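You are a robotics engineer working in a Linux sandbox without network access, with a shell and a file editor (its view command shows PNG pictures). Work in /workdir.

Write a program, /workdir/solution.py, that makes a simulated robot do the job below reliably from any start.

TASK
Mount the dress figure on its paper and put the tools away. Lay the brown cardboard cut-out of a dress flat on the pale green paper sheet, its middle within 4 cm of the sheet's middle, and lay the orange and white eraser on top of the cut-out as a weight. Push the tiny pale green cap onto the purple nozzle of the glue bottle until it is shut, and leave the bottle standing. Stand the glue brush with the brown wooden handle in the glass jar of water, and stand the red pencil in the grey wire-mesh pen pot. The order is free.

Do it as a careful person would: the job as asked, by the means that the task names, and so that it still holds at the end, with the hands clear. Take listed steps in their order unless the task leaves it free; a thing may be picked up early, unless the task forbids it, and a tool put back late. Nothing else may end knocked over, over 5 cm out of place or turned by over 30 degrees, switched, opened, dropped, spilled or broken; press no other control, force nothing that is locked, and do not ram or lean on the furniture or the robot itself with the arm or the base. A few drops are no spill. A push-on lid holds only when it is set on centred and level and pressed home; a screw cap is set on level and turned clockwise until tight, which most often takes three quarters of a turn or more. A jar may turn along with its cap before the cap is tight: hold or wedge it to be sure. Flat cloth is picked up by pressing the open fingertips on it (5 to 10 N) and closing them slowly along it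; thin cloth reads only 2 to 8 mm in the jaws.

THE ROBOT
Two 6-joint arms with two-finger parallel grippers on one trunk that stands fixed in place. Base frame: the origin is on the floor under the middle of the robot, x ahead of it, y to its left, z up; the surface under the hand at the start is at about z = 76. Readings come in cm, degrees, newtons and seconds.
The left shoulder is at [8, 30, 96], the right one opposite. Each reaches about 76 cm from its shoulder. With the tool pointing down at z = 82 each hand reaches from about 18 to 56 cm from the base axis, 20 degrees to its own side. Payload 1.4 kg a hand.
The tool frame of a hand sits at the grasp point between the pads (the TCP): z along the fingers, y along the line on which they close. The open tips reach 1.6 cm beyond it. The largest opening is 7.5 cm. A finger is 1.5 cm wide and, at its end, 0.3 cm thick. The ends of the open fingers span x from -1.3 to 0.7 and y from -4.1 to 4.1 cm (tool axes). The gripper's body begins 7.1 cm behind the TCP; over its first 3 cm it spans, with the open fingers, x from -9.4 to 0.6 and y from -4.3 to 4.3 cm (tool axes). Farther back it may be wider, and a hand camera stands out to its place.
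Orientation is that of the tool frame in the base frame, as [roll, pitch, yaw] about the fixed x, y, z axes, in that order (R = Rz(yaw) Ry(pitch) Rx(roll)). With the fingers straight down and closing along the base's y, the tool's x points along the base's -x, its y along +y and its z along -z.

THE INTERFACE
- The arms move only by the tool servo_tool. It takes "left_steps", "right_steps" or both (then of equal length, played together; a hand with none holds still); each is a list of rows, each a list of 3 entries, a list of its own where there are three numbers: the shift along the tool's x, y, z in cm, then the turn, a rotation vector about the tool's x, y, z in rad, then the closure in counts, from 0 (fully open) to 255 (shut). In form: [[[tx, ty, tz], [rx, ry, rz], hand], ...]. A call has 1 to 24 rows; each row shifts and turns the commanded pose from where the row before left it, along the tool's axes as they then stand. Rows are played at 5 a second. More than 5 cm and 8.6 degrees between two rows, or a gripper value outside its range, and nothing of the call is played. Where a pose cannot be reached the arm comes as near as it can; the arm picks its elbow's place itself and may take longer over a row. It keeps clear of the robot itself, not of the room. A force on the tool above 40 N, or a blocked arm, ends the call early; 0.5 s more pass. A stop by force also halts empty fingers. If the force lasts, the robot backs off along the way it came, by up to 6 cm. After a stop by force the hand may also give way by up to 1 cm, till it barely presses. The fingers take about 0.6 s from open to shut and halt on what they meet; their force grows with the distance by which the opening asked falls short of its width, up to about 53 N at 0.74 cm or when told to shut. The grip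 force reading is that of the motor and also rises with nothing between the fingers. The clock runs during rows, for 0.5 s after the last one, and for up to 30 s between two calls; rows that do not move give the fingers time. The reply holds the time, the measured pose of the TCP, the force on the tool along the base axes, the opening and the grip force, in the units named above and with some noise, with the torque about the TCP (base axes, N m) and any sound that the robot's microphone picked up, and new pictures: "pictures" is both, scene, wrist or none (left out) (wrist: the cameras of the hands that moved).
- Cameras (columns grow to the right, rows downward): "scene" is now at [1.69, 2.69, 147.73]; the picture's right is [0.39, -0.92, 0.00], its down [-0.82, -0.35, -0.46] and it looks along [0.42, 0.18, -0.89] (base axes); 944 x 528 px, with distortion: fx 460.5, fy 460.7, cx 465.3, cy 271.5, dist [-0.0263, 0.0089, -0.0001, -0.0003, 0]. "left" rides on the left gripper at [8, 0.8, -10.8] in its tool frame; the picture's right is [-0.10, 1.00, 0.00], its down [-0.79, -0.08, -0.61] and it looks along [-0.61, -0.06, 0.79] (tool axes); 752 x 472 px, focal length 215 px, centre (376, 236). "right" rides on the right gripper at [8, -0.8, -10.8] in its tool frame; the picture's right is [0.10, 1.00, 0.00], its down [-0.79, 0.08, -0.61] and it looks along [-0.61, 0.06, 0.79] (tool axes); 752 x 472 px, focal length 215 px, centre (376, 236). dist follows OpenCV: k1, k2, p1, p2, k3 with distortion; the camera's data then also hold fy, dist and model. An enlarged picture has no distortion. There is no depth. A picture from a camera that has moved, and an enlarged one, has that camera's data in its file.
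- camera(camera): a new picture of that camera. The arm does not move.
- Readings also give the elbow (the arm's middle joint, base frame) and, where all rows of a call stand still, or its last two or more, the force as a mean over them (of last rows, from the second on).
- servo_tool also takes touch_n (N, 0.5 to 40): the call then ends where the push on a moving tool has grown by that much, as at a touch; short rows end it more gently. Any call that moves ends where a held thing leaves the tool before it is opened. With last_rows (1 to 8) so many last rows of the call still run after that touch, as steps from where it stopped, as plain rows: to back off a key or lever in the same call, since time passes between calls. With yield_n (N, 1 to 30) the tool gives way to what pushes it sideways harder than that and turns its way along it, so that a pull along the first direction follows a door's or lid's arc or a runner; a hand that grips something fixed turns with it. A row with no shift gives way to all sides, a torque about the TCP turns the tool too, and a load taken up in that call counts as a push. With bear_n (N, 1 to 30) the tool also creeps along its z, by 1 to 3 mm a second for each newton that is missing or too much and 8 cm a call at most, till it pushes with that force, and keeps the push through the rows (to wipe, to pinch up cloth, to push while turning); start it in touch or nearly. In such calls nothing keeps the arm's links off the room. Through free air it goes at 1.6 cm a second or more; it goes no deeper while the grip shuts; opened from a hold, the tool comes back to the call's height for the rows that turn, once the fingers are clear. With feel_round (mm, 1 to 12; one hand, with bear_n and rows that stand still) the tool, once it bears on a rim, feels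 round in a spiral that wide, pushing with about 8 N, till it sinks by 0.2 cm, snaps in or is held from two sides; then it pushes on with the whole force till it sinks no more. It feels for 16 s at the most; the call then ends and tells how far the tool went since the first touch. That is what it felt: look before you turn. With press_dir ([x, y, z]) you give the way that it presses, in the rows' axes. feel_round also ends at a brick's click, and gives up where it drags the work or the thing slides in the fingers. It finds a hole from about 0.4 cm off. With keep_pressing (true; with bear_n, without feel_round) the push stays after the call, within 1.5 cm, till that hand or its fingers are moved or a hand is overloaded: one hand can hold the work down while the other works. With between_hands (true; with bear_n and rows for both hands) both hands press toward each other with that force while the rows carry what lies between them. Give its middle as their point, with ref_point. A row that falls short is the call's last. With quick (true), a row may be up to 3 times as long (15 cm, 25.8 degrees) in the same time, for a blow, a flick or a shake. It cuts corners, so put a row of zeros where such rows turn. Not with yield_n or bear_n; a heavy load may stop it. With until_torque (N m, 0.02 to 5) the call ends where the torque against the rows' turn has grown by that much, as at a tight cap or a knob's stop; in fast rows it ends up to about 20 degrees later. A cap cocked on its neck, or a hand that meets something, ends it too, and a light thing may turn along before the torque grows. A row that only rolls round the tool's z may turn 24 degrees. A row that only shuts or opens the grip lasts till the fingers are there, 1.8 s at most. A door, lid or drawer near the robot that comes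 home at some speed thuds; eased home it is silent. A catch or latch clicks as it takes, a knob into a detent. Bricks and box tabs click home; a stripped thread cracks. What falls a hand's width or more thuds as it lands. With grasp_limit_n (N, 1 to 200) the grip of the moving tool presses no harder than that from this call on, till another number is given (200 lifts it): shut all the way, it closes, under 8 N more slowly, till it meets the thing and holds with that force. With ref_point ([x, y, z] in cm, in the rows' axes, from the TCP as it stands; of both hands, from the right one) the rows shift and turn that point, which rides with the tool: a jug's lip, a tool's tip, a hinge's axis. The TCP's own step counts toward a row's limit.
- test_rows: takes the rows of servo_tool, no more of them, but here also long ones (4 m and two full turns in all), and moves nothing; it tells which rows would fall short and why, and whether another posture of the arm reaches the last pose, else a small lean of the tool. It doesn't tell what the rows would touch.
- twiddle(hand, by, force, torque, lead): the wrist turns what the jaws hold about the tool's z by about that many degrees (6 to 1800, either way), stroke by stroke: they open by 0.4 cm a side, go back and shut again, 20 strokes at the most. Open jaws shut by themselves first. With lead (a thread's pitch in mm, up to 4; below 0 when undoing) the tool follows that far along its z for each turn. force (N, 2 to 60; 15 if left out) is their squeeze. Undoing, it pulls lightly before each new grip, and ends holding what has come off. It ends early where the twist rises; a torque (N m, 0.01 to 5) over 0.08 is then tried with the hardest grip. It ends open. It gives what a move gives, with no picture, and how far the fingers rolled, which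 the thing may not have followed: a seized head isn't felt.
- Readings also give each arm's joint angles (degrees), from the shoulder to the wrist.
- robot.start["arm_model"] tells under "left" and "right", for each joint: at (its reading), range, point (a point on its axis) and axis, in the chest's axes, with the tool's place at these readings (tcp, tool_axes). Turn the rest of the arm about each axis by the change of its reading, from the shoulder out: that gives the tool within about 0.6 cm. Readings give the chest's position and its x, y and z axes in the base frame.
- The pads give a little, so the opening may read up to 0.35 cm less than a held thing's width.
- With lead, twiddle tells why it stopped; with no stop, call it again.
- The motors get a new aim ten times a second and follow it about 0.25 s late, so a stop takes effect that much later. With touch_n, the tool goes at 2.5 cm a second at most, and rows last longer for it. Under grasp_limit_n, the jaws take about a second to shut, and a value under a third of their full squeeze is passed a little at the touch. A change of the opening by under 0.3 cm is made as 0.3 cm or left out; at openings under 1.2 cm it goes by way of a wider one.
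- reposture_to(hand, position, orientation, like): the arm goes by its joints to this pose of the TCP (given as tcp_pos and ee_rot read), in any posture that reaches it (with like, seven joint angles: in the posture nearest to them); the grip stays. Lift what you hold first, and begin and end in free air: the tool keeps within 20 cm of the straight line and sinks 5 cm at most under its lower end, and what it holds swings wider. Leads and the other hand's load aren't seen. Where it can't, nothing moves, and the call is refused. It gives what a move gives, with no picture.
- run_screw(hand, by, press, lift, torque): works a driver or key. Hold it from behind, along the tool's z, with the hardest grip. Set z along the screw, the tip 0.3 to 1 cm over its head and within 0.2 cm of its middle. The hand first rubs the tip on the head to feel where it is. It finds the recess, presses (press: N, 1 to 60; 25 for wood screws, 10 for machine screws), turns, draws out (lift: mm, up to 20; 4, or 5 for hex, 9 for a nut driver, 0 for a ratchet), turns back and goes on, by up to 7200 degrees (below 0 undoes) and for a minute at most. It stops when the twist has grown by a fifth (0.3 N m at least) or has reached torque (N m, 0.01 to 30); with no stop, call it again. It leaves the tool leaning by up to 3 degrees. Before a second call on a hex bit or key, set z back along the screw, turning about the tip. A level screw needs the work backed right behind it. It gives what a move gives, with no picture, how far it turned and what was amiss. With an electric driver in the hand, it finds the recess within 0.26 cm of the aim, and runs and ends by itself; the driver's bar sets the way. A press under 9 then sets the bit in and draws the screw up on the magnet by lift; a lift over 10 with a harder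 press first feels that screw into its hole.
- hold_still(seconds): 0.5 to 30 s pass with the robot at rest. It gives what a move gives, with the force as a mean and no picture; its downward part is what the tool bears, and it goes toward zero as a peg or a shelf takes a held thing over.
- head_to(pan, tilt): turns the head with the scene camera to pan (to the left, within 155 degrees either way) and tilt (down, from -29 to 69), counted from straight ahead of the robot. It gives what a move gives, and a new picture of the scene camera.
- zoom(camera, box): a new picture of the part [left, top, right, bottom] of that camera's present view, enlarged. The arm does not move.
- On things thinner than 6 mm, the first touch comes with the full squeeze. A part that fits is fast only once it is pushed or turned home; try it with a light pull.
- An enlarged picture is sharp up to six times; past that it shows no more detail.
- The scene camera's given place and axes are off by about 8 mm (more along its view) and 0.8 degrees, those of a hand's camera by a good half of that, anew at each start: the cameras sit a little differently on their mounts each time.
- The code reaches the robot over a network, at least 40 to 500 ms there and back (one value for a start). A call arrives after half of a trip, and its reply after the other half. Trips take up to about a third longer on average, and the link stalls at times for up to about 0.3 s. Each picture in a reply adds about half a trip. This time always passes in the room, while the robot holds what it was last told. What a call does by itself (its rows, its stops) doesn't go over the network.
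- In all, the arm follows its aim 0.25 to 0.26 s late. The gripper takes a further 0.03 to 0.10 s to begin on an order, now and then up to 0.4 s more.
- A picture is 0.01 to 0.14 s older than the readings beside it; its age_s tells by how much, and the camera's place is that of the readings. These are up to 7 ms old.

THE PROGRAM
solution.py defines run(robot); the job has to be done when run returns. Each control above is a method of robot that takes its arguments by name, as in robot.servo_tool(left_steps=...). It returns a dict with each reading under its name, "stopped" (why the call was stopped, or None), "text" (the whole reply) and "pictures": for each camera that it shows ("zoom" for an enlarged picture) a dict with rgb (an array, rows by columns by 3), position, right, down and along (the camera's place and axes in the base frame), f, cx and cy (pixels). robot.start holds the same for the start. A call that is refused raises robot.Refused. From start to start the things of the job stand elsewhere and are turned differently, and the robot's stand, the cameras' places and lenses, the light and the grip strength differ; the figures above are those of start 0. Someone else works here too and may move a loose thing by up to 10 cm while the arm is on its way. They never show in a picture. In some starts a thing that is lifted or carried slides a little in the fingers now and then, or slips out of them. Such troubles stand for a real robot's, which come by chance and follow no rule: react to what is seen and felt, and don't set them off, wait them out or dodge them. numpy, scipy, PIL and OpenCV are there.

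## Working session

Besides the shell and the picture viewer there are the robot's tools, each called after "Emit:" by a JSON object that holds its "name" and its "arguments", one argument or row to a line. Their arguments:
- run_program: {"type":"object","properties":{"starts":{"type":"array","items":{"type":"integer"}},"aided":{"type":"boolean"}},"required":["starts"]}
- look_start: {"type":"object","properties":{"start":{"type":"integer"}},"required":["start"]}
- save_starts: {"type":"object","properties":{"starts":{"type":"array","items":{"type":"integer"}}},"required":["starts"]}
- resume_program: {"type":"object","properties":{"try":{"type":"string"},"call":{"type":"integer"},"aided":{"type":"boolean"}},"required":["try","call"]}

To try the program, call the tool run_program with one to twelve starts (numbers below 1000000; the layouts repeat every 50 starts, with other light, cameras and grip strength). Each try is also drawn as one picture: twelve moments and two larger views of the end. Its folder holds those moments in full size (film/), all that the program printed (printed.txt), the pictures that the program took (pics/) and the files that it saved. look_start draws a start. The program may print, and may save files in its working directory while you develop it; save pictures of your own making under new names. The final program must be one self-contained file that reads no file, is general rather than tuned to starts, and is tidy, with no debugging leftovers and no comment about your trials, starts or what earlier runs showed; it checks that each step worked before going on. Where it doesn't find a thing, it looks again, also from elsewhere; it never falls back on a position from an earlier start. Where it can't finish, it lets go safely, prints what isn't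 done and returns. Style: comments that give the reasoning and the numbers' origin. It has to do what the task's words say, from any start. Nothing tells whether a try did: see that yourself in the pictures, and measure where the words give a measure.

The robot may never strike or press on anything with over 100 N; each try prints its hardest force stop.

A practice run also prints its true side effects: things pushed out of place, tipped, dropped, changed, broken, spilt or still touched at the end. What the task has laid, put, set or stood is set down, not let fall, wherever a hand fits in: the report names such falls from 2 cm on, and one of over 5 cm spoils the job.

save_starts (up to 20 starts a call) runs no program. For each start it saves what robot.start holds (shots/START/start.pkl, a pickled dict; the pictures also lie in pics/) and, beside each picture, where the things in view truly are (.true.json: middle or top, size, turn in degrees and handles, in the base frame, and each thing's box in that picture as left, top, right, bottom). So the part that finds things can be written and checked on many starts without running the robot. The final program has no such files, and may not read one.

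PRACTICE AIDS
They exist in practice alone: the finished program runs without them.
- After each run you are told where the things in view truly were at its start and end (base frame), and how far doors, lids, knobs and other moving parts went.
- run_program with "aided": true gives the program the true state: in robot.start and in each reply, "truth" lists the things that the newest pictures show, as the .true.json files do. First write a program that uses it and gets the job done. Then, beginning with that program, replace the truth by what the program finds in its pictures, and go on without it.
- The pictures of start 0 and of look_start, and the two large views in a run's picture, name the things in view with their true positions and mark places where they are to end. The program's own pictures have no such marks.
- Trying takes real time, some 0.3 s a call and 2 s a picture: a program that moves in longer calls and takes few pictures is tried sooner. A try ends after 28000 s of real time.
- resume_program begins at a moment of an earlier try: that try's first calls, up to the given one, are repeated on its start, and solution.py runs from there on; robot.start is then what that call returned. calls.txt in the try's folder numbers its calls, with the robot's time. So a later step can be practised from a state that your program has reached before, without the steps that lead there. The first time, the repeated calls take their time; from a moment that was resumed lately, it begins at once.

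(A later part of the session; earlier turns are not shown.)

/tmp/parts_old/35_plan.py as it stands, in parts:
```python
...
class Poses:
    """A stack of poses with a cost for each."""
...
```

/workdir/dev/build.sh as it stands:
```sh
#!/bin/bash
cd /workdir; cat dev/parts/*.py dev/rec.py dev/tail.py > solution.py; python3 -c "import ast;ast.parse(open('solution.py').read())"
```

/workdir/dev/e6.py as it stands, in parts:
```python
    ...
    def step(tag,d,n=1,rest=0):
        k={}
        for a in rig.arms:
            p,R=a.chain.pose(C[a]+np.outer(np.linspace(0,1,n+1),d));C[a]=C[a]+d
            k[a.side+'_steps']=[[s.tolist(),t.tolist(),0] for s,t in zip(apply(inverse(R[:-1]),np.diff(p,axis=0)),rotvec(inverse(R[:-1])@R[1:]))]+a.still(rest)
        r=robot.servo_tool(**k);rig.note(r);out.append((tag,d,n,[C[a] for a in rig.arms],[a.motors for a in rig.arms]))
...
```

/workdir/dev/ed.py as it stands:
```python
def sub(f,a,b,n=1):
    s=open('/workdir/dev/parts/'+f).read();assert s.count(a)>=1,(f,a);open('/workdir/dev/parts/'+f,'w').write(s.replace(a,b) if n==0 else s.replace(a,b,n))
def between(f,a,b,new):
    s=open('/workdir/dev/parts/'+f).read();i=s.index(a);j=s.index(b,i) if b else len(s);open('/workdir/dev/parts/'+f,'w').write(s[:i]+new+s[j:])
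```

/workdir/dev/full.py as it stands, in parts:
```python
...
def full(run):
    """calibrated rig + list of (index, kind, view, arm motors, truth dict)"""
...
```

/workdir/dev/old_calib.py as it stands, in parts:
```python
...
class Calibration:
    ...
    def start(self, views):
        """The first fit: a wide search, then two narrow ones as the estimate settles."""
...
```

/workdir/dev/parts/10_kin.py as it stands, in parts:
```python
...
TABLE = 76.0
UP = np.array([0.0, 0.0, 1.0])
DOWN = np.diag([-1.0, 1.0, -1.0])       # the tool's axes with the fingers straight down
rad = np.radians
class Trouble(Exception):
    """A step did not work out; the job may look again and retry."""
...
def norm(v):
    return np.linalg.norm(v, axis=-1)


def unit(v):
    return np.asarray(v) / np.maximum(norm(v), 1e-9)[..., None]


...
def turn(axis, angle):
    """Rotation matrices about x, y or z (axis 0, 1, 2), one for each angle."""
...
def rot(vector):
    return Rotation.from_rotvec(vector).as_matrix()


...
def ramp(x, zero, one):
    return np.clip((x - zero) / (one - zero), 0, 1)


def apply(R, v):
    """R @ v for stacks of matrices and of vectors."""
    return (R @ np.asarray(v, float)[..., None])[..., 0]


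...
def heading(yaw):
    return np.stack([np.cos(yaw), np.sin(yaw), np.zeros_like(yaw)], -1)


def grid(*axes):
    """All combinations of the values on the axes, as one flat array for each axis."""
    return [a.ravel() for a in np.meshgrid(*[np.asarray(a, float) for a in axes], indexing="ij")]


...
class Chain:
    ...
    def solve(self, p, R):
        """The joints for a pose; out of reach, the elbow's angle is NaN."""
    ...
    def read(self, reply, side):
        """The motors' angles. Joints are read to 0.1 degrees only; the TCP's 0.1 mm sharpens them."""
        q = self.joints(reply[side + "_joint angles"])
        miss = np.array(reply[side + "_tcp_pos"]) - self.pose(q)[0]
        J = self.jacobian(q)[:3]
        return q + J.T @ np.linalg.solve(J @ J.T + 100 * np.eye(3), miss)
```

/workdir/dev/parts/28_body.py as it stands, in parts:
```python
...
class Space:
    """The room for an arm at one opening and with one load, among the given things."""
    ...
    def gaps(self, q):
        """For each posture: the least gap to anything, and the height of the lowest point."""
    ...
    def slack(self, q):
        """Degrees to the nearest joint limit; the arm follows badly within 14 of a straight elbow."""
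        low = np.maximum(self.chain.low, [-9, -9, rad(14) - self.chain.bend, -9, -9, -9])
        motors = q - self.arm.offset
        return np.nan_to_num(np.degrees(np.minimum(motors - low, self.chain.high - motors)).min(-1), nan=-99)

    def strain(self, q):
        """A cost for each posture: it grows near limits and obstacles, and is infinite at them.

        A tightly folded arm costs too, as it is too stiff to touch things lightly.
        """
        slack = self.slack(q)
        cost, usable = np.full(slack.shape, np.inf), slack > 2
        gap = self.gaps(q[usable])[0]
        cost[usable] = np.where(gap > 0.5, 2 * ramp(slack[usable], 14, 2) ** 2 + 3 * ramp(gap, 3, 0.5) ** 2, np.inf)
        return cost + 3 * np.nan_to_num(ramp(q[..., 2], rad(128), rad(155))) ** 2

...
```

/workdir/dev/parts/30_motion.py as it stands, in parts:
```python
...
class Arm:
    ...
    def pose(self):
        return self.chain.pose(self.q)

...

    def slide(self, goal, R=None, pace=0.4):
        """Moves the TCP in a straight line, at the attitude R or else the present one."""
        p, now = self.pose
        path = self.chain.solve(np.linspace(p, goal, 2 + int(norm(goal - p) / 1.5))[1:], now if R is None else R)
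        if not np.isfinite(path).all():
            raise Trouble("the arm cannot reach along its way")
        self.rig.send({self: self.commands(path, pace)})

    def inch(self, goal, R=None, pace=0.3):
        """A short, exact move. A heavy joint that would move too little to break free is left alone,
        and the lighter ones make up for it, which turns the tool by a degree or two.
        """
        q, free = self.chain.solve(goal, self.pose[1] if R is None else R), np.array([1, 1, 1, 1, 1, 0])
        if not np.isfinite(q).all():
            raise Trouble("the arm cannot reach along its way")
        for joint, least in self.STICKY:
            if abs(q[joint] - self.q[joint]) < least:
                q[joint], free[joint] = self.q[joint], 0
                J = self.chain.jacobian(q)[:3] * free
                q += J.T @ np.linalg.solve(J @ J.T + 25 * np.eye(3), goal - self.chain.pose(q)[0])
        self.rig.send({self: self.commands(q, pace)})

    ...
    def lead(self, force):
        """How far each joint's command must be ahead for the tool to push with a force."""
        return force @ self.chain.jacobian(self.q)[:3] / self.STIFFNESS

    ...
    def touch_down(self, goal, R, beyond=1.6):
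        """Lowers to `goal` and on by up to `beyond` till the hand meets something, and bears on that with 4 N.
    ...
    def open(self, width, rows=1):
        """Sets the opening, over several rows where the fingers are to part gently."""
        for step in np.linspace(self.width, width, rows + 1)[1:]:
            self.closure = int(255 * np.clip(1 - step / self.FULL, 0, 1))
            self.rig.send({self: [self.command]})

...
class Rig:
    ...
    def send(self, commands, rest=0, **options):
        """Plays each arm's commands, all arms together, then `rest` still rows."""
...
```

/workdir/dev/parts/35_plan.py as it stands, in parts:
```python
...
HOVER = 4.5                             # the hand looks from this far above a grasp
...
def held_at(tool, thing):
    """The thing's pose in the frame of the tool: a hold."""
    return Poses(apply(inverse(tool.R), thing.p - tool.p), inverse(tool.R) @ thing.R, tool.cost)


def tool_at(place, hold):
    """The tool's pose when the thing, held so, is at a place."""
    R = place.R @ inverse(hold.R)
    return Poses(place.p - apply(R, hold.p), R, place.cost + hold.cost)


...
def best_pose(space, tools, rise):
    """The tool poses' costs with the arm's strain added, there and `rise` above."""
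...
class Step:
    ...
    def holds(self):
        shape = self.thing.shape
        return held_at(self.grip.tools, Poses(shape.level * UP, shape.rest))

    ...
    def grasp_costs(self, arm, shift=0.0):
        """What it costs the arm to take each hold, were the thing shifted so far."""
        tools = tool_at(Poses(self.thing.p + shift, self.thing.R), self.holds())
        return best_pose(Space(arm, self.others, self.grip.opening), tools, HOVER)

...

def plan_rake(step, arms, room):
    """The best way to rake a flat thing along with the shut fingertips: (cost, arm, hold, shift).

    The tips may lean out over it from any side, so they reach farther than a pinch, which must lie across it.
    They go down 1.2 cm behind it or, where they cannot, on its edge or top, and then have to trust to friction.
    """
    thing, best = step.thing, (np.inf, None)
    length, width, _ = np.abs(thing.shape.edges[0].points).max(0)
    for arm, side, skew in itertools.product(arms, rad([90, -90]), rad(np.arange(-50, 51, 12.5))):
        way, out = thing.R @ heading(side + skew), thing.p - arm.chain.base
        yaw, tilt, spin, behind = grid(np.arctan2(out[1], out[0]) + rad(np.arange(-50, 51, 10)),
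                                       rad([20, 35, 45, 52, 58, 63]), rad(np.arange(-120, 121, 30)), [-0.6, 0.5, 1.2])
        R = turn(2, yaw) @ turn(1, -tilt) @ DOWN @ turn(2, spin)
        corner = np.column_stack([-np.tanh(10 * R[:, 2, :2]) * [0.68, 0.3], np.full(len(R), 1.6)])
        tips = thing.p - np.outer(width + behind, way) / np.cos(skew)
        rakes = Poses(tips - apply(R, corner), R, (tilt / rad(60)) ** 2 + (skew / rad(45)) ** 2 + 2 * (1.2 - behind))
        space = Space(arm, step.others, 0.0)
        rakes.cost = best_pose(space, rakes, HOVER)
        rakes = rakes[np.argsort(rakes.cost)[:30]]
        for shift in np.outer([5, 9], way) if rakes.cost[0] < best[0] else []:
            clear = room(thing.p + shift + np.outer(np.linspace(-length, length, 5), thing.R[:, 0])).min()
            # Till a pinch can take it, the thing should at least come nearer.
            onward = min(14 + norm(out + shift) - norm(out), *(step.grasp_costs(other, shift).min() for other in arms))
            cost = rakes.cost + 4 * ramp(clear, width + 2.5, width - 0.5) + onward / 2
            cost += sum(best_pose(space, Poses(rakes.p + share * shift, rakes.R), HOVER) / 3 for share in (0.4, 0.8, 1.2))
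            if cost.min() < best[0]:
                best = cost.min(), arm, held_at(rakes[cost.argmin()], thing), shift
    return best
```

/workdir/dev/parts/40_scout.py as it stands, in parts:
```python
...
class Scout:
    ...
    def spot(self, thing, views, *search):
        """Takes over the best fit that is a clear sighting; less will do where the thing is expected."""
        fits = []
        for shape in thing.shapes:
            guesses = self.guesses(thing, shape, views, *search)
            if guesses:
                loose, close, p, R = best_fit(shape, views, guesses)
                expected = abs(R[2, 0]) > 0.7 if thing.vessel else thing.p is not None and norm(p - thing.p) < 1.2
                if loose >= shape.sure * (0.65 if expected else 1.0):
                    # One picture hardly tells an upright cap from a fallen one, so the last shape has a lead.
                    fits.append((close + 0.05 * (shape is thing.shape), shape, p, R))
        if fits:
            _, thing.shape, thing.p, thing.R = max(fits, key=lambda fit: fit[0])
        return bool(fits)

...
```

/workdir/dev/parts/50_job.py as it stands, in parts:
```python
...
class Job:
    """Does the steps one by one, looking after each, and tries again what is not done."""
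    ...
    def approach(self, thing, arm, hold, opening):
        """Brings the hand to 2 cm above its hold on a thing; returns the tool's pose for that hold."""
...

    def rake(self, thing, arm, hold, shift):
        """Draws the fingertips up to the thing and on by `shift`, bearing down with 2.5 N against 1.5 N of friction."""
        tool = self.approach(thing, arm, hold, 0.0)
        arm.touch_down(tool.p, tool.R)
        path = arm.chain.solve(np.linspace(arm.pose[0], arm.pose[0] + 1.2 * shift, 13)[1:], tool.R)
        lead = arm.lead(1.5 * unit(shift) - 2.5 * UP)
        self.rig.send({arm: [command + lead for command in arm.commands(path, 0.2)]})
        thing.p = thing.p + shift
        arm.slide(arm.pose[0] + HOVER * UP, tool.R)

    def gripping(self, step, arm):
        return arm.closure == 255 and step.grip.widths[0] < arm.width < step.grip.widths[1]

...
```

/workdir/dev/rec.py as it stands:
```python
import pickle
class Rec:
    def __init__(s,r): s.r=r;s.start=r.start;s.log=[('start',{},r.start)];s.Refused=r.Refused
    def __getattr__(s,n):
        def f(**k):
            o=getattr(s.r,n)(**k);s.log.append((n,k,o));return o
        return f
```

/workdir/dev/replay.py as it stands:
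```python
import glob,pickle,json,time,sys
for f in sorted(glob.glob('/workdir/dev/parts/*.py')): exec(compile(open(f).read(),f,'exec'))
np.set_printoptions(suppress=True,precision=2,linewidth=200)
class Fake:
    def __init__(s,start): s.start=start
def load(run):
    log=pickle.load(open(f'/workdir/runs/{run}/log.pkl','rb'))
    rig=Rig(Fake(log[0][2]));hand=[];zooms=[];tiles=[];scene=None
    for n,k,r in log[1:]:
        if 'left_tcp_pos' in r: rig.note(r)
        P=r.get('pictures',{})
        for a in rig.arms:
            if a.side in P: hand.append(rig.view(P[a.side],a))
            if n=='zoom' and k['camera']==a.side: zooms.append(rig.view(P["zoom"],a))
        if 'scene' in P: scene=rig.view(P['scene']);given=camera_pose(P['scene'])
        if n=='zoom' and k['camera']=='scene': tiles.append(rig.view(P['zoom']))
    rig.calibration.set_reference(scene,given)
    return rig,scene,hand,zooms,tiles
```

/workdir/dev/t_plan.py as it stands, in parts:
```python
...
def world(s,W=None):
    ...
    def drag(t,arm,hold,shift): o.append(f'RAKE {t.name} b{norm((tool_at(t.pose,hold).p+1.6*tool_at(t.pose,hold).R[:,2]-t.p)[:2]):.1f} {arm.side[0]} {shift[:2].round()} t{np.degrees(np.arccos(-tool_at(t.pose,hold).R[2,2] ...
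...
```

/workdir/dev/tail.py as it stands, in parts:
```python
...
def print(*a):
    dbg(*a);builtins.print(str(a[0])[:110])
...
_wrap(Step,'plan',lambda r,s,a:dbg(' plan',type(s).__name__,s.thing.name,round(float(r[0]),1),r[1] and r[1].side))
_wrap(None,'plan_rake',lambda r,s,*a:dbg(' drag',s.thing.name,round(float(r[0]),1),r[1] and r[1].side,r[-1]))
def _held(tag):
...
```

```bash
cd /workdir; cat > dev/t0.py <<'E'
src=open('/workdir/dev/t_plan.py').read().split("if __name__")[0];exec(src)
s=0
job=Job(Fake(pickle.load(open(f'/workdir/shots/{s}/start.pkl','rb'))));W=world(s,{t.name:t for t in job.things})
st=job.weighing;thing=st.thing
room=lambda p:np.full(p.shape[:-1],9.)
def show(tag):
    r=plan_rake(st,job.rig.arms,room)
    print(tag,[round(float(st.grasp_costs(a).min()),1) for a in job.rig.arms],round(float(r[0]),1),r[1] and (r[1].side,r[3]))
for n in ('bottle','pot','jar'):
    p=W[n].p;W[n].p=None;show('no '+n);W[n].p=p
p=W['jar'].p
for a in range(90,300,30):
  for d in (2,4):
    W['jar'].p=p+d*heading(np.array(rad(a)));show(f'jar {a} {d}')
E
python3 dev/t0.py; grep -v "   spot" runs/017_start200/debug.txt | cut -c1-190 | sed -n 1,40p
```

```text
no bottle [inf, inf] inf None
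no pot [inf, inf] 6.9 ('left', array([-7.46,  5.03,  0.  ]))
no jar [inf, inf] 1.3 ('right', array([-8.89,  1.41,  0.  ]))
jar 90 2 [inf, inf] 14.1 ('right', array([-6.79, -5.9 ,  0.  ]))
jar 90 4 [inf, inf] 7.8 ('right', array([-7.91, -4.29,  0.  ]))
jar 120 2 [inf, inf] 14.8 ('right', array([-2.58,  4.29,  0.  ]))
jar 120 4 [inf, inf] 10.4 ('right', array([-6.79, -5.9 ,  0.  ]))
jar 150 2 [inf, inf] 16.3 ('right', array([-6.79, -5.9 ,  0.  ]))
jar 150 4 [inf, inf] 13.0 ('right', array([-6.79, -5.9 ,  0.  ]))
jar 180 2 [inf, inf] inf None
jar 180 4 [inf, inf] 14.3 ('right', array([-6.79, -5.9 ,  0.  ]))
jar 210 2 [inf, inf] inf None
jar 210 4 [inf, inf] 11.0 ('left', array([-4.64,  7.71,  0.  ]))
jar 240 2 [inf, inf] 11.4 ('left', array([-4.94,  0.78,  0.  ]))
jar 240 4 [inf, inf] 6.2 ('left', array([-8.89,  1.41,  0.  ]))
jar 270 2 [inf, inf] 11.4 ('left', array([-4.94,  0.78,  0.  ]))
jar 270 4 [inf, inf] 6.0 ('left', array([-8.89,  1.41,  0.  ]))
21  drag cut-out 1.4 [-7.53 -4.92  0.  ]
21  plan MountFigure cut-out inf None
24   measure cut-out True
32  plan MountFigure cut-out 0.0 right
35   measure cut-out True
40 Looking again: stopped in row 6 (right hand): the held thing left the tool; the commanded pose is now the measured one
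64  plan MountFigure cut-out 0.0 right
67   measure cut-out True
75 lifted cut-out r tilt0 w3.04 bel [ 50.38 -22.12  80.33] true ([50.5, -22.1, 80.3], -44.0, 0) tgt (array([33.59, -7.16, 76.  ]), ([34.0, -7.0, 76.2], None, None))
78    remains sheet 1.0
78   measure sheet True
78 over cut-out r tilt0 w3.02 bel [33.52 -7.01 79.95] true ([33.8, -7.0, 80.0], -90.0, 0) tgt (array([33.59, -7.16, 76.  ]), ([34.0, -7.0, 76.2], None, None))
83    remains sheet 1.0
88  drag eraser 11.6 [-6.31  6.42  0.  ]
88  plan WeighDown eraser inf None
93   measure eraser True
106  drag eraser 11.3 [-3.45 -8.31  0.  ]
106  plan WeighDown eraser inf None
111   measure eraser True
111 Looking again: the eraser lies otherwise than planned for
118  drag eraser 11.4 [-6.32  6.41  0.  ]
118  plan WeighDown eraser inf None
123   measure eraser True
136  drag eraser 11.3 [-6.34  6.39  0.  ]
136  plan WeighDown eraser inf None
141   measure eraser True
154  drag eraser 10.8 [-6.34  6.39  0.  ]
154  plan WeighDown eraser inf None
159   measure eraser True
159 Looking again: the eraser lies otherwise than planned for
164  drag eraser 11.4 [-6.34  6.39  0.  ]
164  plan WeighDown eraser inf None
169   measure eraser True
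169 Looking again: the eraser lies otherwise than planned for
174  drag eraser 11.3 [-6.34  6.39  0.  ]
174  plan WeighDown eraser inf None
179   measure eraser True
179 Looking again: the eraser lies otherwise than planned for
184  plan CapBottle cap 0.2 left
189   measure cap True
```

```bash
cd /workdir; cp -r dev/parts dev/parts_018; cat > /tmp/e.py <<'E'
exec(open('/workdir/dev/ed.py').read())
between('35_plan.py','def plan_rake',None,'''def tips_at(point, R, cost=0.0):
    """Poses of the shut tool that put the lowest corner of its tips at a point."""
    corner = -np.tanh(10 * R[..., 2, :]) * [0.68, 0.3, 0] + 1.6 * UP
    return Poses(point - apply(R, corner), R, cost)


def strokes(space, starts, stride):
    """Leads the tips on from each start (point, attitude, cost) by equal strides, turning the hand as it needs.

    After each stride it yields the cheapest path so far, with its mean cost.
    """
    (points, R, fixed), each = starts, np.arange(len(starts[0]))
    turns = rad(6) * np.vstack([np.zeros(3), np.eye(3), -np.eye(3), np.transpose(grid(*[[-1, 1]] * 3))])
    path = [tips_at(points, R, best_pose(space, tips_at(points, R), HOVER))]
    while np.isfinite(path[-1].cost).any():
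        options = tips_at(points + len(path) * stride, rot(turns)[:, None] @ path[-1].R, 2 * norm(turns)[:, None])
        options.cost = best_pose(space, options, HOVER)
        path.append(options[options.cost.argmin(0), each])
        costs = fixed + 2 * np.mean([poses.cost for poses in path], 0)
        k = costs.argmin()
        yield Poses([poses.p[k] for poses in path], [poses.R[k] for poses in path], costs[k])


def plan_rake(step, arms, room):
    """The best way to rake a flat thing along with the shut fingertips: (cost, arm, holds along the way).

    The tips may lean out over it from any side, so they reach farther than a pinch, which must lie across it.
    They go down 1.2 cm behind it or, where they cannot, on its edge, and then have to trust to friction.
    """
    thing, best = step.thing, (np.inf, None, None)
    length, width, _ = np.abs(thing.shape.edges[0].points).max(0)
    for skew, arm, side in itertools.product(rad([0, -17, 17, -34, 34, -50, 50]), arms, rad([90, -90])):
        way, out = thing.R @ heading(side + skew), thing.p - arm.chain.base
        yaw, tilt, spin, behind = grid(np.arctan2(out[1], out[0]) + rad(np.arange(-50, 51, 10)),
                                       rad([20, 35, 45, 50, 55, 59, 63]), rad(np.arange(-120, 121, 20)), [0.3, 1.2])
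        points = thing.p * [1, 1, 0] + TABLE * UP - np.outer(width + behind, way) / np.cos(skew)
        R = turn(2, yaw) @ turn(1, -tilt) @ DOWN @ turn(2, spin)
        fixed = (tilt / rad(60)) ** 2 + (skew / rad(45)) ** 2 + 3 * (1.2 - behind)
        space = Space(arm, step.others, 0.0)
        costs = best_pose(space, tips_at(points, R, fixed), HOVER)
        if costs.min() >= best[0]:
            continue
        k = np.argsort(costs)[:8]
        for path in itertools.islice(strokes(space, (points[k], R[k], fixed[k]), 1.5 * way), 2, 7, 2):
            shift = (1.5 * len(path.p) - 2.7) * way
            clear = room(thing.p + shift + np.outer(np.linspace(-length, length, 5), thing.R[:, 0])).min()
            # Till a pinch can take it, the thing should at least come nearer.
            onward = min(14 + norm(out + shift) - norm(out), *(step.grasp_costs(other, shift).min() for other in arms))
            cost = path.cost[0] + 4 * ramp(clear, width + 2.5, width - 0.5) + onward / 2
            if cost < best[0]:
                best = cost, arm, held_at(path, thing)
    return best
''')
sub('28_body.py','''        cost[usable] = np.where(gap > 0.5, 2 * ramp(slack[usable], 14, 2) ** 2 + 3 * ramp(gap, 3, 0.5) ** 2, np.inf)
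''','''        tight = 3 * ramp(gap, 3, 0.5) ** 2 + 4 * ramp(gap, 0.5, 0)
        cost[usable] = np.where(gap > 0, 2 * ramp(slack[usable], 14, 2) ** 2 + tight, np.inf)
''')
E
python3 /tmp/e.py; grep -n "def drag" dev/t_plan.py; sed -n 1,12p dev/replay.py
```

```text
26:    def drag(t,arm,hold,shift): o.append(f'RAKE {t.name} b{norm((tool_at(t.pose,hold).p+1.6*tool_at(t.pose,hold).R[:,2]-t.p)[:2]):.1f} {arm.side[0]} {shift[:2].round()} t{np.degrees(np.arccos(-tool_at(t.pose,hold).R[2,2])):.0f} e{np.degrees(arm.chain.solve(tool_at(t.pose,hold).p,tool_at(t.pose,hold).R)[2]):.0f}');t.p=t.p+shift
import glob,pickle,json,time,sys
for f in sorted(glob.glob('/workdir/dev/parts/*.py')): exec(compile(open(f).read(),f,'exec'))
np.set_printoptions(suppress=True,precision=2,linewidth=200)
class Fake:
    def __init__(s,start): s.start=start
def load(run):
    log=pickle.load(open(f'/workdir/runs/{run}/log.pkl','rb'))
    rig=Rig(Fake(log[0][2]));hand=[];zooms=[];tiles=[];scene=None
    for n,k,r in log[1:]:
        if 'left_tcp_pos' in r: rig.note(r)
        P=r.get('pictures',{})
        for a in rig.arms:
```

```bash
cd /workdir; cat > /tmp/e.py <<'E'
exec(open('/workdir/dev/ed.py').read())
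between('50_job.py','    def rake(','    def gripping','''    def rake(self, thing, arm, holds):
        """Draws the fingertips through `holds`, bearing down with 2.5 N and pulling against 1.5 N of friction."""
        tool = self.approach(thing, arm, holds[0], 0.0)
        arm.touch_down(tool.p, tool.R)
        path = tool_at(thing.pose, holds[1:])
        stroke = (path.p[-1] - tool.p) * [1, 1, 0]
        commands = arm.commands(arm.reach(path.p + (arm.pose[0] - tool.p) * UP, path.R), 0.2)
        self.rig.send({arm: list(commands + arm.lead(1.5 * unit(stroke) - 2.5 * UP))})
        thing.p = thing.p + stroke - 1.2 * unit(stroke)
        arm.slide(arm.pose[0] + HOVER * UP, path.R[-1])

''')
between('30_motion.py','    def slide(','    def inch','''    def reach(self, p, R):
        q = self.chain.solve(p, R)
        if not np.isfinite(q).all():
            raise Trouble("the arm cannot reach along its way")
        return q

    def slide(self, goal, R=None, pace=0.4):
        """Moves the TCP in a straight line, at the attitude R or else the present one."""
        p, now = self.pose
        line = np.linspace(p, goal, 2 + int(norm(goal - p) / 1.5))[1:]
        self.rig.send({self: self.commands(self.reach(line, now if R is None else R), pace)})

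''')
sub('30_motion.py','''        q, free = self.chain.solve(goal, self.pose[1] if R is None else R), np.array([1, 1, 1, 1, 1, 0])
        if not np.isfinite(q).all():
            raise Trouble("the arm cannot reach along its way")
''','''        q, free = self.reach(goal, self.pose[1] if R is None else R), np.array([1, 1, 1, 1, 1, 0])
''')
sub('40_scout.py','''                    # One picture hardly''','''                    if shape.symmetry == np.pi and thing.R is not None and R[:, 0] @ thing.R[:, 0] < 0:
                        R = R @ turn(2, np.pi)      # it looks the same, and a planned hold stays good
                    # One picture hardly''')
s=open('/workdir/dev/t_plan.py').read().split('\n')
i=[k for k,l in enumerate(s) if l.startswith('    def drag')][0]
s[i]='''    def drag(t,arm,holds):
        P=tool_at(t.pose,holds);tip=P.p+1.6*P.R[:,:,2];sh=(tip[-1]-tip[0])*[1,1,0];sh-=1.2*unit(sh);Q=arm.chain.solve(P.p,P.R)
        o.append(f'RAKE {t.name} b{norm((tip[0]-t.p)[:2]):.1f} {arm.side[0]} {sh[:2].round()} t{np.degrees(np.arccos(-P.R[0,2,2])):.0f}>{np.degrees(np.arccos(-P.R[-1,2,2])):.0f} e{np.degrees(Q[0,2]):.0f} g{Space(arm,[x for x in job.things if x is not t],0).gaps(Q)[0].min():.1f}');t.p=t.p+sh'''
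open('/workdir/dev/t_plan.py','w').write('\n'.join(s))
E
python3 /tmp/e.py; (python3 dev/t_plan.py 0 4 6 7 8 18 19 22 > /tmp/a.txt 2>&1 & python3 dev/t_plan.py 33 34 38 42 43 44 45 > /tmp/b.txt 2>&1; wait); cat /tmp/a.txt /tmp/b.txt | sed 's/| CapBo.*| Stand brush/../'
```

```text
0 Mount cut-out r 0.2 t0>0 | RAKE eraser b3.2 l [-7.  6.] t55>42 e36 g0.0 | Weigh eraser l 2.9 t31>31 .. l 0.3 t10>62 6s
4 Mount cut-out r 0.0 t0>0 | RAKE eraser b2.8 r [-4. -8.] t20>20 e44 g3.2 | Weigh eraser r 0.7 t20>20 .. l 3.5 t20>52 7s
6 Mount cut-out r 0.0 t0>0 | RAKE eraser b2.8 r [-6. -7.] t35>35 e44 g2.6 | Weigh eraser r 1.1 t14>14 .. l 0.5 t20>61 5s
7 Mount cut-out r 0.0 t0>0 | RAKE eraser b4.1 r [-4. -9.] t35>29 e48 g1.5 | Weigh eraser r 0.5 t10>10 .. l 0.3 t20>52 8s
8 RAKE cut-out b5.0 r [-8.  5.] t20>20 e49 g3.2 | Mount cut-out r 0.2 t0>0 | RAKE eraser b2.8 r [-9.  0.] t35>35 e42 g2.9 | Weigh eraser r 1.5 t30>30 .. l 0.3 t10>62 13s
18 Mount cut-out r 0.0 t0>0 | RAKE eraser b4.1 r [-6. -7.] t45>46 e37 g2.1 | Weigh eraser r 0.3 t10>10 .. r 0.3 t10>62 7s
19 Mount cut-out r 0.0 t0>0 | RAKE eraser b2.3 r [-9. -3.] t55>43 e36 g1.5 | RAKE eraser b2.8 r [-9. -3.] t35>35 e48 g3.1 | Weigh eraser r 0.1 t10>10 .. l 0.3 t10>62 6s
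22 Mount cut-out r 0.0 t0>0 | RAKE eraser b2.8 r [-6. -1.] t35>24 e46 g2.6 | Weigh eraser r 1.1 t14>14 .. l 0.3 t10>62 5s
33 Mount cut-out r 1.0 t10>10 | RAKE eraser b2.2 r [ 2. -9.] t55>46 e55 g0.5 | Weigh eraser r 2.0 t40>40 .. l 0.5 t0>72 5s
34 Mount cut-out r 0.2 t0>0 | RAKE eraser b2.6 r [-9. -2.] t45>45 e41 g2.5 | RAKE eraser b2.6 r [-9. -2.] t20>20 e52 g3.2 | Weigh eraser r 0.0 t0>0 .. l 0.4 t20>61 8s
38 Mount cut-out r 0.2 t0>0 | RAKE eraser b2.4 r [-9. -3.] t55>47 e34 g1.6 | RAKE eraser b2.9 r [-9. -3.] t35>35 e52 g3.2 | Weigh eraser r 0.0 t0>0 .. l 0.4 t20>61 9s
42 Mount cut-out r 0.7 t10>10 | RAKE eraser b2.9 r [-7. -5.] t63>47 e31 g0.5 | RAKE eraser b2.4 r [-9. -3.] t45>43 e52 g2.5 | Weigh eraser r 0.5 t10>10 .. l 0.3 t10>62 9s
43 Mount cut-out r 0.2 t0>0 | RAKE eraser b3.0 r [-9. -3.] t35>37 e41 g2.5 | Weigh eraser r 0.1 t10>10 .. l 0.5 t0>72 5s
44 Mount cut-out r 0.0 t0>0 | RAKE eraser b2.8 r [-9. -3.] t20>20 e43 g2.7 | Weigh eraser r 0.0 t0>0 .. l 0.6 t10>62 6s
45 Mount cut-out r 0.2 t0>0 | RAKE eraser b2.7 r [-2. -9.] t20>20 e50 g2.9 | Weigh eraser r 0.7 t20>20 .. l 0.3 t20>52 7s
```

```bash
cd /workdir; python3 - <<'E'
s=open('dev/tail.py').read()
s=s.replace("r[1] and r[1].side,r[-1]))","r[1] and r[1].side,r[1] and np.diff(tool_at(s.thing.pose,r[2]).p[[0,-1]],axis=0)))")
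open('dev/tail.py','w').write(s)
E
dev/build.sh
```

```text
(no output)
```

Emit:
{"name": "run_program", "arguments": {
  "starts": [0,250,280,296],
  "aided": true
}}

```text
start 0: the program ran to its end; ended at 411 s after 203 calls; force stops 0; side effects: none; picture: runs/019_start0/film.png
truly, at the start (base frame, cm): cardboard dress cut-out middle [57.0, -18.0, 76.2], turned -42.0 degrees; green paper sheet middle [34.0, -7.0, 76.2], its own corners [[23.1, 7.6, 76.1], [23.9, -22.0, 77.0], [44.9, -21.3, 77.4], [44.1, 8.1, 76.1]], 100% lying open; eraser middle [65.8, 2.2, 76.6], turned 81.0 degrees; glue bottle middle [48.0, 12.3, 82.4], turned 113.0 degrees; glue brush middle [31.8, 39.0, 76.6], turned -95.0 degrees; brush water jar middle [58.0, -1.2, 80.4], turned -158.0 degrees; pencil middle [46.6, 33.0, 76.4], turned 107.0 degrees; pen pot middle [68.1, 15.4, 80.9], turned 11.0 degrees; glue bottle cap middle [38.0, 15.0, 77.1], turned -90.0 degrees; rolled paper rose middle [57.0, -48.5, 76.6], turned -90.0 degrees; masking tape roll middle [65.0, 40.0, 76.9], turned -90.0 degrees; rolled paper rose middle [61.5, -52.5, 76.6], turned -90.0 degrees; cardboard base middle [34.9, 64.8, 76.5], turned 0.0 degrees; wooden star middle [71.0, -47.2, 76.2], turned -80.0 degrees; wooden star middle [69.6, -52.6, 76.2], turned -50.0 degrees; photo frame middle [77.6, 31.6, 76.5], turned -90.0 degrees
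truly, at the end (base frame, cm): cardboard dress cut-out middle [32.9, -7.2, 76.2], turned -35.0 degrees; green paper sheet middle [33.0, -6.8, 76.1], its own corners [[23.6, 8.8, 76.1], [21.5, -20.7, 77.0], [42.5, -22.1, 77.4], [44.5, 7.3, 76.2]], 100% lying open; eraser middle [33.0, -6.5, 76.9], turned 54.0 degrees; glue bottle middle [47.9, 12.3, 82.4], turned 113.0 degrees; glue brush middle [59.8, -2.2, 84.3], turned 148.0 degrees; brush water jar middle [58.0, -1.2, 80.4], turned -158.0 degrees; pencil middle [69.3, 14.4, 83.5], turned 156.0 degrees; pen pot middle [68.1, 15.4, 80.9], turned 11.0 degrees; cardboard base middle [34.9, 64.8, 76.5], turned 0.0 degrees
truly, parts that move: glue gun switch slides from 0 (shut) to 7 (open) mm: 0 at the start, 0 to 0 on the way, 0 at the end; glue gun stand turns from 0 (shut) to 95 (open) degrees: 0.2 at the start, 0.2 to 0.2 on the way, 0.2 at the end; glue stick in the gun slides from 0 (shut) to 52 (open) mm: 0 at the start, 0 to 0 on the way, 0 at the end; glue gun trigger slides from 0 (shut) to 11 (open) mm: -0 at the start, -0 to -0 on the way, -0 at the end; printer power key slides from 0 (shut) to 2 (open) mm: -0 at the start, -0 to -0 on the way, -0 at the end; printer print key slides from 0 (shut) to 2 (open) mm: -0 at the start, -0 to -0 on the way, -0 at the end; printer lid turns from 0 (shut) to 105 (open) degrees: -0 at the start, -0 to -0 on the way, -0 at the end
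Looking again: the cut-out is not to be seen from above
Looking again: the eraser lies otherwise than planned for
Done: all five steps are checked.

start 250: the program ran to its end; ended at 308 s after 160 calls; force stops 0; side effects: none; picture: runs/019_start250/film.png
truly, at the start (base frame, cm): cardboard dress cut-out middle [57.0, -18.0, 76.2], turned -42.0 degrees; green paper sheet middle [34.0, -7.0, 76.2], its own corners [[23.1, 7.6, 76.1], [23.9, -22.0, 77.0], [44.9, -21.3, 77.4], [44.1, 8.1, 76.1]], 100% lying open; eraser middle [65.8, 2.2, 76.6], turned 81.0 degrees; glue bottle middle [48.0, 12.3, 82.4], turned 113.0 degrees; glue brush middle [31.8, 39.0, 76.6], turned -95.0 degrees; brush water jar middle [58.0, -1.2, 80.4], turned -158.0 degrees; pencil middle [46.6, 33.0, 76.4], turned 107.0 degrees; pen pot middle [68.1, 15.4, 80.9], turned 11.0 degrees; glue bottle cap middle [38.0, 15.0, 77.1], turned -90.0 degrees; rolled paper rose middle [57.0, -48.5, 76.6], turned -90.0 degrees; masking tape roll middle [65.0, 40.0, 76.9], turned -90.0 degrees; rolled paper rose middle [63.5, -47.5, 76.6], turned -90.0 degrees; rolled paper rose middle [61.5, -52.5, 76.6], turned -90.0 degrees; cardboard base middle [34.9, 64.8, 76.5], turned 0.0 degrees; wooden star middle [71.0, -47.2, 76.2], turned -80.0 degrees; wooden star middle [69.6, -52.6, 76.2], turned -50.0 degrees
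truly, at the end (base frame, cm): cardboard dress cut-out middle [34.1, -7.2, 76.2], turned -68.0 degrees; green paper sheet middle [34.3, -6.9, 76.1], its own corners [[23.4, 7.6, 76.1], [24.2, -21.9, 77.0], [45.2, -21.2, 77.4], [44.4, 8.2, 76.1]], 100% lying open; eraser middle [34.4, -6.2, 76.9], turned 41.0 degrees; glue bottle middle [48.0, 12.3, 82.4], turned 113.0 degrees; glue brush middle [59.0, -2.8, 84.3], turned 144.0 degrees; brush water jar middle [57.3, -1.6, 80.4], turned -151.0 degrees; pencil middle [69.5, 14.8, 83.4], turned 160.0 degrees; pen pot middle [68.1, 15.4, 80.9], turned 11.0 degrees; cardboard base middle [34.9, 64.8, 76.5], turned 0.0 degrees
truly, parts that move: glue gun stand turns from 0 (shut) to 95 (open) degrees: 0.2 at the start, 0.2 to 0.2 on the way, 0.2 at the end; printer lid turns from 0 (shut) to 105 (open) degrees: -0 at the start, -0 to -0 on the way, -0 at the end; printer print key slides from 0 (shut) to 2 (open) mm: -0 at the start, -0 to -0 on the way, -0 at the end; printer power key slides from 0 (shut) to 2 (open) mm: -0 at the start, -0 to -0 on the way, -0 at the end
Done: all five steps are checked.

start 280: the program ran to its end; ended at 321 s after 176 calls; force stops 0; side effects: none; picture: runs/019_start280/film.png
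truly, at the start (base frame, cm): cardboard dress cut-out middle [54.9, -23.8, 76.2], turned -118.0 degrees; green paper sheet middle [34.0, -12.0, 76.2], its own corners [[23.1, 2.6, 76.1], [23.9, -27.0, 77.0], [44.9, -26.3, 77.4], [44.1, 3.1, 76.1]], 100% lying open; eraser middle [63.4, -14.5, 76.6], turned 12.0 degrees; glue bottle middle [55.9, 8.7, 82.4], turned 103.0 degrees; glue brush middle [30.7, 28.3, 76.6], turned -28.0 degrees; brush water jar middle [53.4, -0.8, 80.4], turned 144.0 degrees; pencil middle [45.7, 25.4, 76.4], turned -104.0 degrees; pen pot middle [68.4, 5.9, 80.9], turned -110.0 degrees; glue bottle cap middle [38.0, 10.0, 77.1], turned -90.0 degrees; masking tape roll middle [65.0, 35.0, 76.9], turned -90.0 degrees; rolled paper rose middle [57.0, -53.5, 76.6], turned -90.0 degrees; cardboard base middle [34.9, 59.8, 76.5], turned 0.0 degrees; rolled paper rose middle [63.5, -52.5, 76.6], turned -90.0 degrees; rolled paper rose middle [61.5, -57.5, 76.6], turned -90.0 degrees; lake photo middle [56.5, 61.5, 76.1], its own corners [[51.3, 64.1, 76.0], [52.1, 57.7, 76.0], [61.7, 58.9, 76.0], [60.9, 65.3, 76.0]], 100% lying open; photo frame middle [77.6, 26.6, 76.5], turned -90.0 degrees
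truly, at the end (base frame, cm): cardboard dress cut-out middle [33.8, -12.3, 76.2], turned -60.0 degrees; green paper sheet middle [34.0, -12.0, 76.1], its own corners [[23.1, 2.6, 76.1], [23.9, -27.0, 77.0], [44.8, -26.3, 77.4], [44.1, 3.1, 76.1]], 100% lying open; eraser middle [33.6, -13.6, 76.9], turned -40.0 degrees; glue bottle middle [55.9, 8.7, 82.4], turned 103.0 degrees; glue brush middle [54.0, -2.7, 84.3], turned 107.0 degrees; brush water jar middle [53.4, -0.8, 80.4], turned 144.0 degrees; pencil middle [68.0, 4.2, 83.6], turned -118.0 degrees; pen pot middle [68.4, 5.9, 80.9], turned -110.0 degrees; cardboard base middle [34.9, 59.8, 76.5], turned 0.0 degrees
truly, parts that move: glue gun stand turns from 0 (shut) to 95 (open) degrees: 0.2 at the start, 0.2 to 0.2 on the way, 0.2 at the end; printer print key slides from 0 (shut) to 2 (open) mm: -0 at the start, -0 to -0 on the way, -0 at the end; printer power key slides from 0 (shut) to 2 (open) mm: -0 at the start, -0 to -0 on the way, -0 at the end; printer lid turns from 0 (shut) to 105 (open) degrees: -0 at the start, -0 to -0 on the way, -0 at the end
Looking again: the brush is not to be seen from above
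Done: all five steps are checked.

start 296: the program ran to its end; ended at 266 s after 146 calls; force stops 0; side effects: none; picture: runs/019_start296/film.png
truly, at the start (base frame, cm): cardboard dress cut-out middle [49.4, -28.0, 76.2], turned 39.0 degrees; green paper sheet middle [29.0, -12.0, 76.2], its own corners [[18.1, 2.6, 76.1], [18.9, -27.0, 77.0], [39.9, -26.3, 77.4], [39.1, 3.1, 76.1]], 100% lying open; eraser middle [59.0, -5.9, 76.6], turned 76.0 degrees; glue bottle middle [54.3, 7.5, 82.4], turned -11.0 degrees; glue brush middle [31.1, 37.5, 76.6], turned 169.0 degrees; brush water jar middle [47.4, -1.4, 80.4], turned -178.0 degrees; pencil middle [30.1, 23.9, 76.4], turned 165.0 degrees; pen pot middle [56.5, 20.5, 80.9], turned -18.0 degrees; glue bottle cap middle [33.0, 10.0, 77.1], turned -90.0 degrees; masking tape roll middle [60.0, 35.0, 76.9], turned -90.0 degrees; rolled paper rose middle [52.0, -53.5, 76.6], turned -90.0 degrees; rolled paper rose middle [58.5, -52.5, 76.6], turned -90.0 degrees; cardboard base middle [29.9, 59.8, 76.5], turned 0.0 degrees; rolled paper rose middle [56.5, -57.5, 76.6], turned -90.0 degrees; photo frame middle [72.6, 26.6, 76.5], turned -90.0 degrees; lake photo middle [51.5, 61.5, 76.1], its own corners [[46.3, 64.1, 76.0], [47.1, 57.7, 76.0], [56.7, 58.9, 76.0], [55.9, 65.3, 76.0]], 100% lying open
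truly, at the end (base frame, cm): cardboard dress cut-out middle [29.0, -12.3, 76.2], turned 30.0 degrees; green paper sheet middle [29.0, -11.9, 76.1], its own corners [[18.2, 2.7, 76.2], [18.9, -26.8, 77.0], [39.9, -26.2, 77.4], [39.2, 3.2, 76.1]], 100% lying open; eraser middle [28.5, -12.5, 76.9], turned 120.0 degrees; glue bottle middle [54.3, 7.5, 82.4], turned -11.0 degrees; glue brush middle [47.4, -3.4, 84.3], turned 90.0 degrees; brush water jar middle [47.4, -1.4, 80.4], turned -178.0 degrees; pencil middle [56.7, 18.9, 83.5], turned 107.0 degrees; pen pot middle [56.5, 20.5, 80.9], turned -18.0 degrees; cardboard base middle [29.9, 59.8, 76.5], turned 0.0 degrees; lake photo middle [51.5, 61.5, 76.1], its own corners [[46.3, 64.1, 76.0], [47.1, 57.7, 76.0], [56.7, 58.9, 76.0], [55.9, 65.3, 76.0]], 100% lying open
truly, parts that move: glue gun switch slides from 0 (shut) to 7 (open) mm: 0 at the start, 0 to 0 on the way, 0 at the end; glue gun stand turns from 0 (shut) to 95 (open) degrees: 0.2 at the start, 0.2 to 0.2 on the way, 0.2 at the end; printer print key slides from 0 (shut) to 2 (open) mm: -0 at the start, -0 to -0 on the way, -0 at the end; printer power key slides from 0 (shut) to 2 (open) mm: -0 at the start, -0 to -0 on the way, -0 at the end
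Done: all five steps are checked.
```

```bash
cd /workdir; cp -r dev/parts dev/parts_019; grep -v "   spot" runs/019_start0/debug.txt | cut -c1-190 | head -40; python3 dev/t_plan.py 27 29
```

```text
21  plan MountFigure cut-out 0.2 right
25    remains cut-out 0.15
25   measure cut-out False
25 Looking again: the cut-out is not to be seen from above
27  drag cut-out 4.9 right [[-4.06  1.95  0.  ]]
27  plan MountFigure cut-out inf None
31   measure cut-out True
39  drag cut-out 5.0 right [[-10.34   1.85   0.  ]]
39  plan MountFigure cut-out inf None
43   measure cut-out True
52  plan MountFigure cut-out 1.0 right
56   measure cut-out True
61 lifted cut-out r tilt9 w1.22 bel [ 54.97 -11.2   80.  ] true ([55.3, -11.2, 80.0], -50.0, 1) tgt (array([33.59, -7.06, 76.  ]), ([34.0, -7.0, 76.2], None, None))
63    remains sheet 1.0
63   measure sheet True
63 over cut-out r tilt10 w1.22 bel [33.52 -6.93 79.96] true ([34.0, -7.1, 80.0], -30.0, 0) tgt (array([33.59, -7.06, 76.  ]), ([34.0, -7.0, 76.2], None, None))
68    remains sheet 1.0
74  drag eraser 14.4 left [[-7.82  6.27  0.21]]
74  plan WeighDown eraser inf None
79   measure eraser True
79 Looking again: the eraser lies otherwise than planned for
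84  drag eraser 15.4 left [[-7.51  6.79  0.17]]
84  plan WeighDown eraser inf None
89   measure eraser True
99  plan WeighDown eraser 3.1 left
104   measure eraser True
112 lifted eraser l tilt41 w2.21 bel [57.97  6.4  80.11] true ([58.6, 8.1, 80.0], 81.0, 2) tgt (array([32.44, -6.83, 76.  ]), ([32.7, -6.9, 76.3], -35.0, 1))
115   measure cut-out True
115 over eraser l tilt41 w2.21 bel [31.81 -7.53 80.91] true ([33.2, -5.9, 80.7], 55.0, 1) tgt (array([32.07, -7.42, 76.  ]), ([32.7, -6.9, 76.3], -35.0, 1))
120    remains cut-out 1.29
126  plan CapBottle cap 0.3 left
130   measure cap True
134 lifted cap l tilt0 w1.33 bel [37.61 15.25 80.48] true ([38.0, 15.1, 81.8], -91.0, 4) tgt (array([48.3, 12.2, 76. ]), ([48.0, 12.3, 82.4], 113.0, 0))
138   measure bottle True
138 over cap l tilt0 w1.33 bel [48.35 12.33 90.6 ] true ([48.7, 12.1, 92.0], 88.0, 3) tgt (array([47.45, 12.3 , 76.  ]), ([48.0, 12.3, 82.4], 113.0, 0))
148  plan StandIn pencil 0.3 left
152   measure pencil True
157 lifted pencil l tilt10 w0.61 bel [45.86 33.44 80.53] true ([46.4, 33.0, 80.4], 107.0, 1) tgt (array([67.85, 15.52, 76.  ]), ([68.1, 15.4, 80.9], 11.0, 0))
162    remains pot 0.94
162   measure pot True
27 SetAs cut-out r 2.1 t0>0 | Mount cut-out l 1.7 t10>10 | Weigh eraser r 2.8 t20>20 | CapBo cap r 1.1 t0>0 | Stand pencil r 0.9 t20>52 | SetAs brush l 0.3 t0>0 | Stand brush r 0.3 t20>52 3s
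29 SetAs cut-out r 2.8 t0>0 | Mount cut-out l 2.3 t10>10 | NONE eraser | undone eraser | CapBo cap r 0.0 t0>0 | Stand pencil r 0.5 t0>72 | Stand brush r 0.4 t30>42 3s
```

Emit:
{"name": "look_start", "arguments": {
  "start": 29
}}

```text
clock: 0.0
left_tcp_pos: [39.91, 29.84, 88.64]
left_ee_rot: [-179.6, 0.5, 179.6]
left_wrist_force: [-0.5, 0.3, -0.7]
left_ft_torque: [0.03, 0.01, -0.02]
left_width: 7.5
left_gripper_force: 0.1
left_joint angles: [0.1, 26.6, 0.0, 93.0, 59.8, 89.6, -0.3]
left_elbow: [19.8, 29.99, 119.6]
right_tcp_pos: [39.87, -30.01, 88.53]
right_ee_rot: [179.5, 0.5, -179.9]
right_wrist_force: [0.3, 0.3, 0.3]
right_ft_torque: [0.05, 0.0, 0.0]
right_width: 7.5
right_gripper_force: 0.0
right_joint angles: [-0.2, 26.6, 0.0, 93.3, 59.7, 89.5, -0.3]
right_elbow: [19.78, -29.99, 119.59]
chest position: [-0.0, -0.0, 96.0]
chest axes: [[1.0, 0.0, 0.0], [0.0, 1.0, 0.0], [0.0, 0.0, 1.0]]
head pan, tilt: [-39.6, 62.3]
pictures: runs/020_start29/pics/000_scene.png, runs/020_start29/pics/000_right.png, runs/020_start29/pics/000_left.png
```

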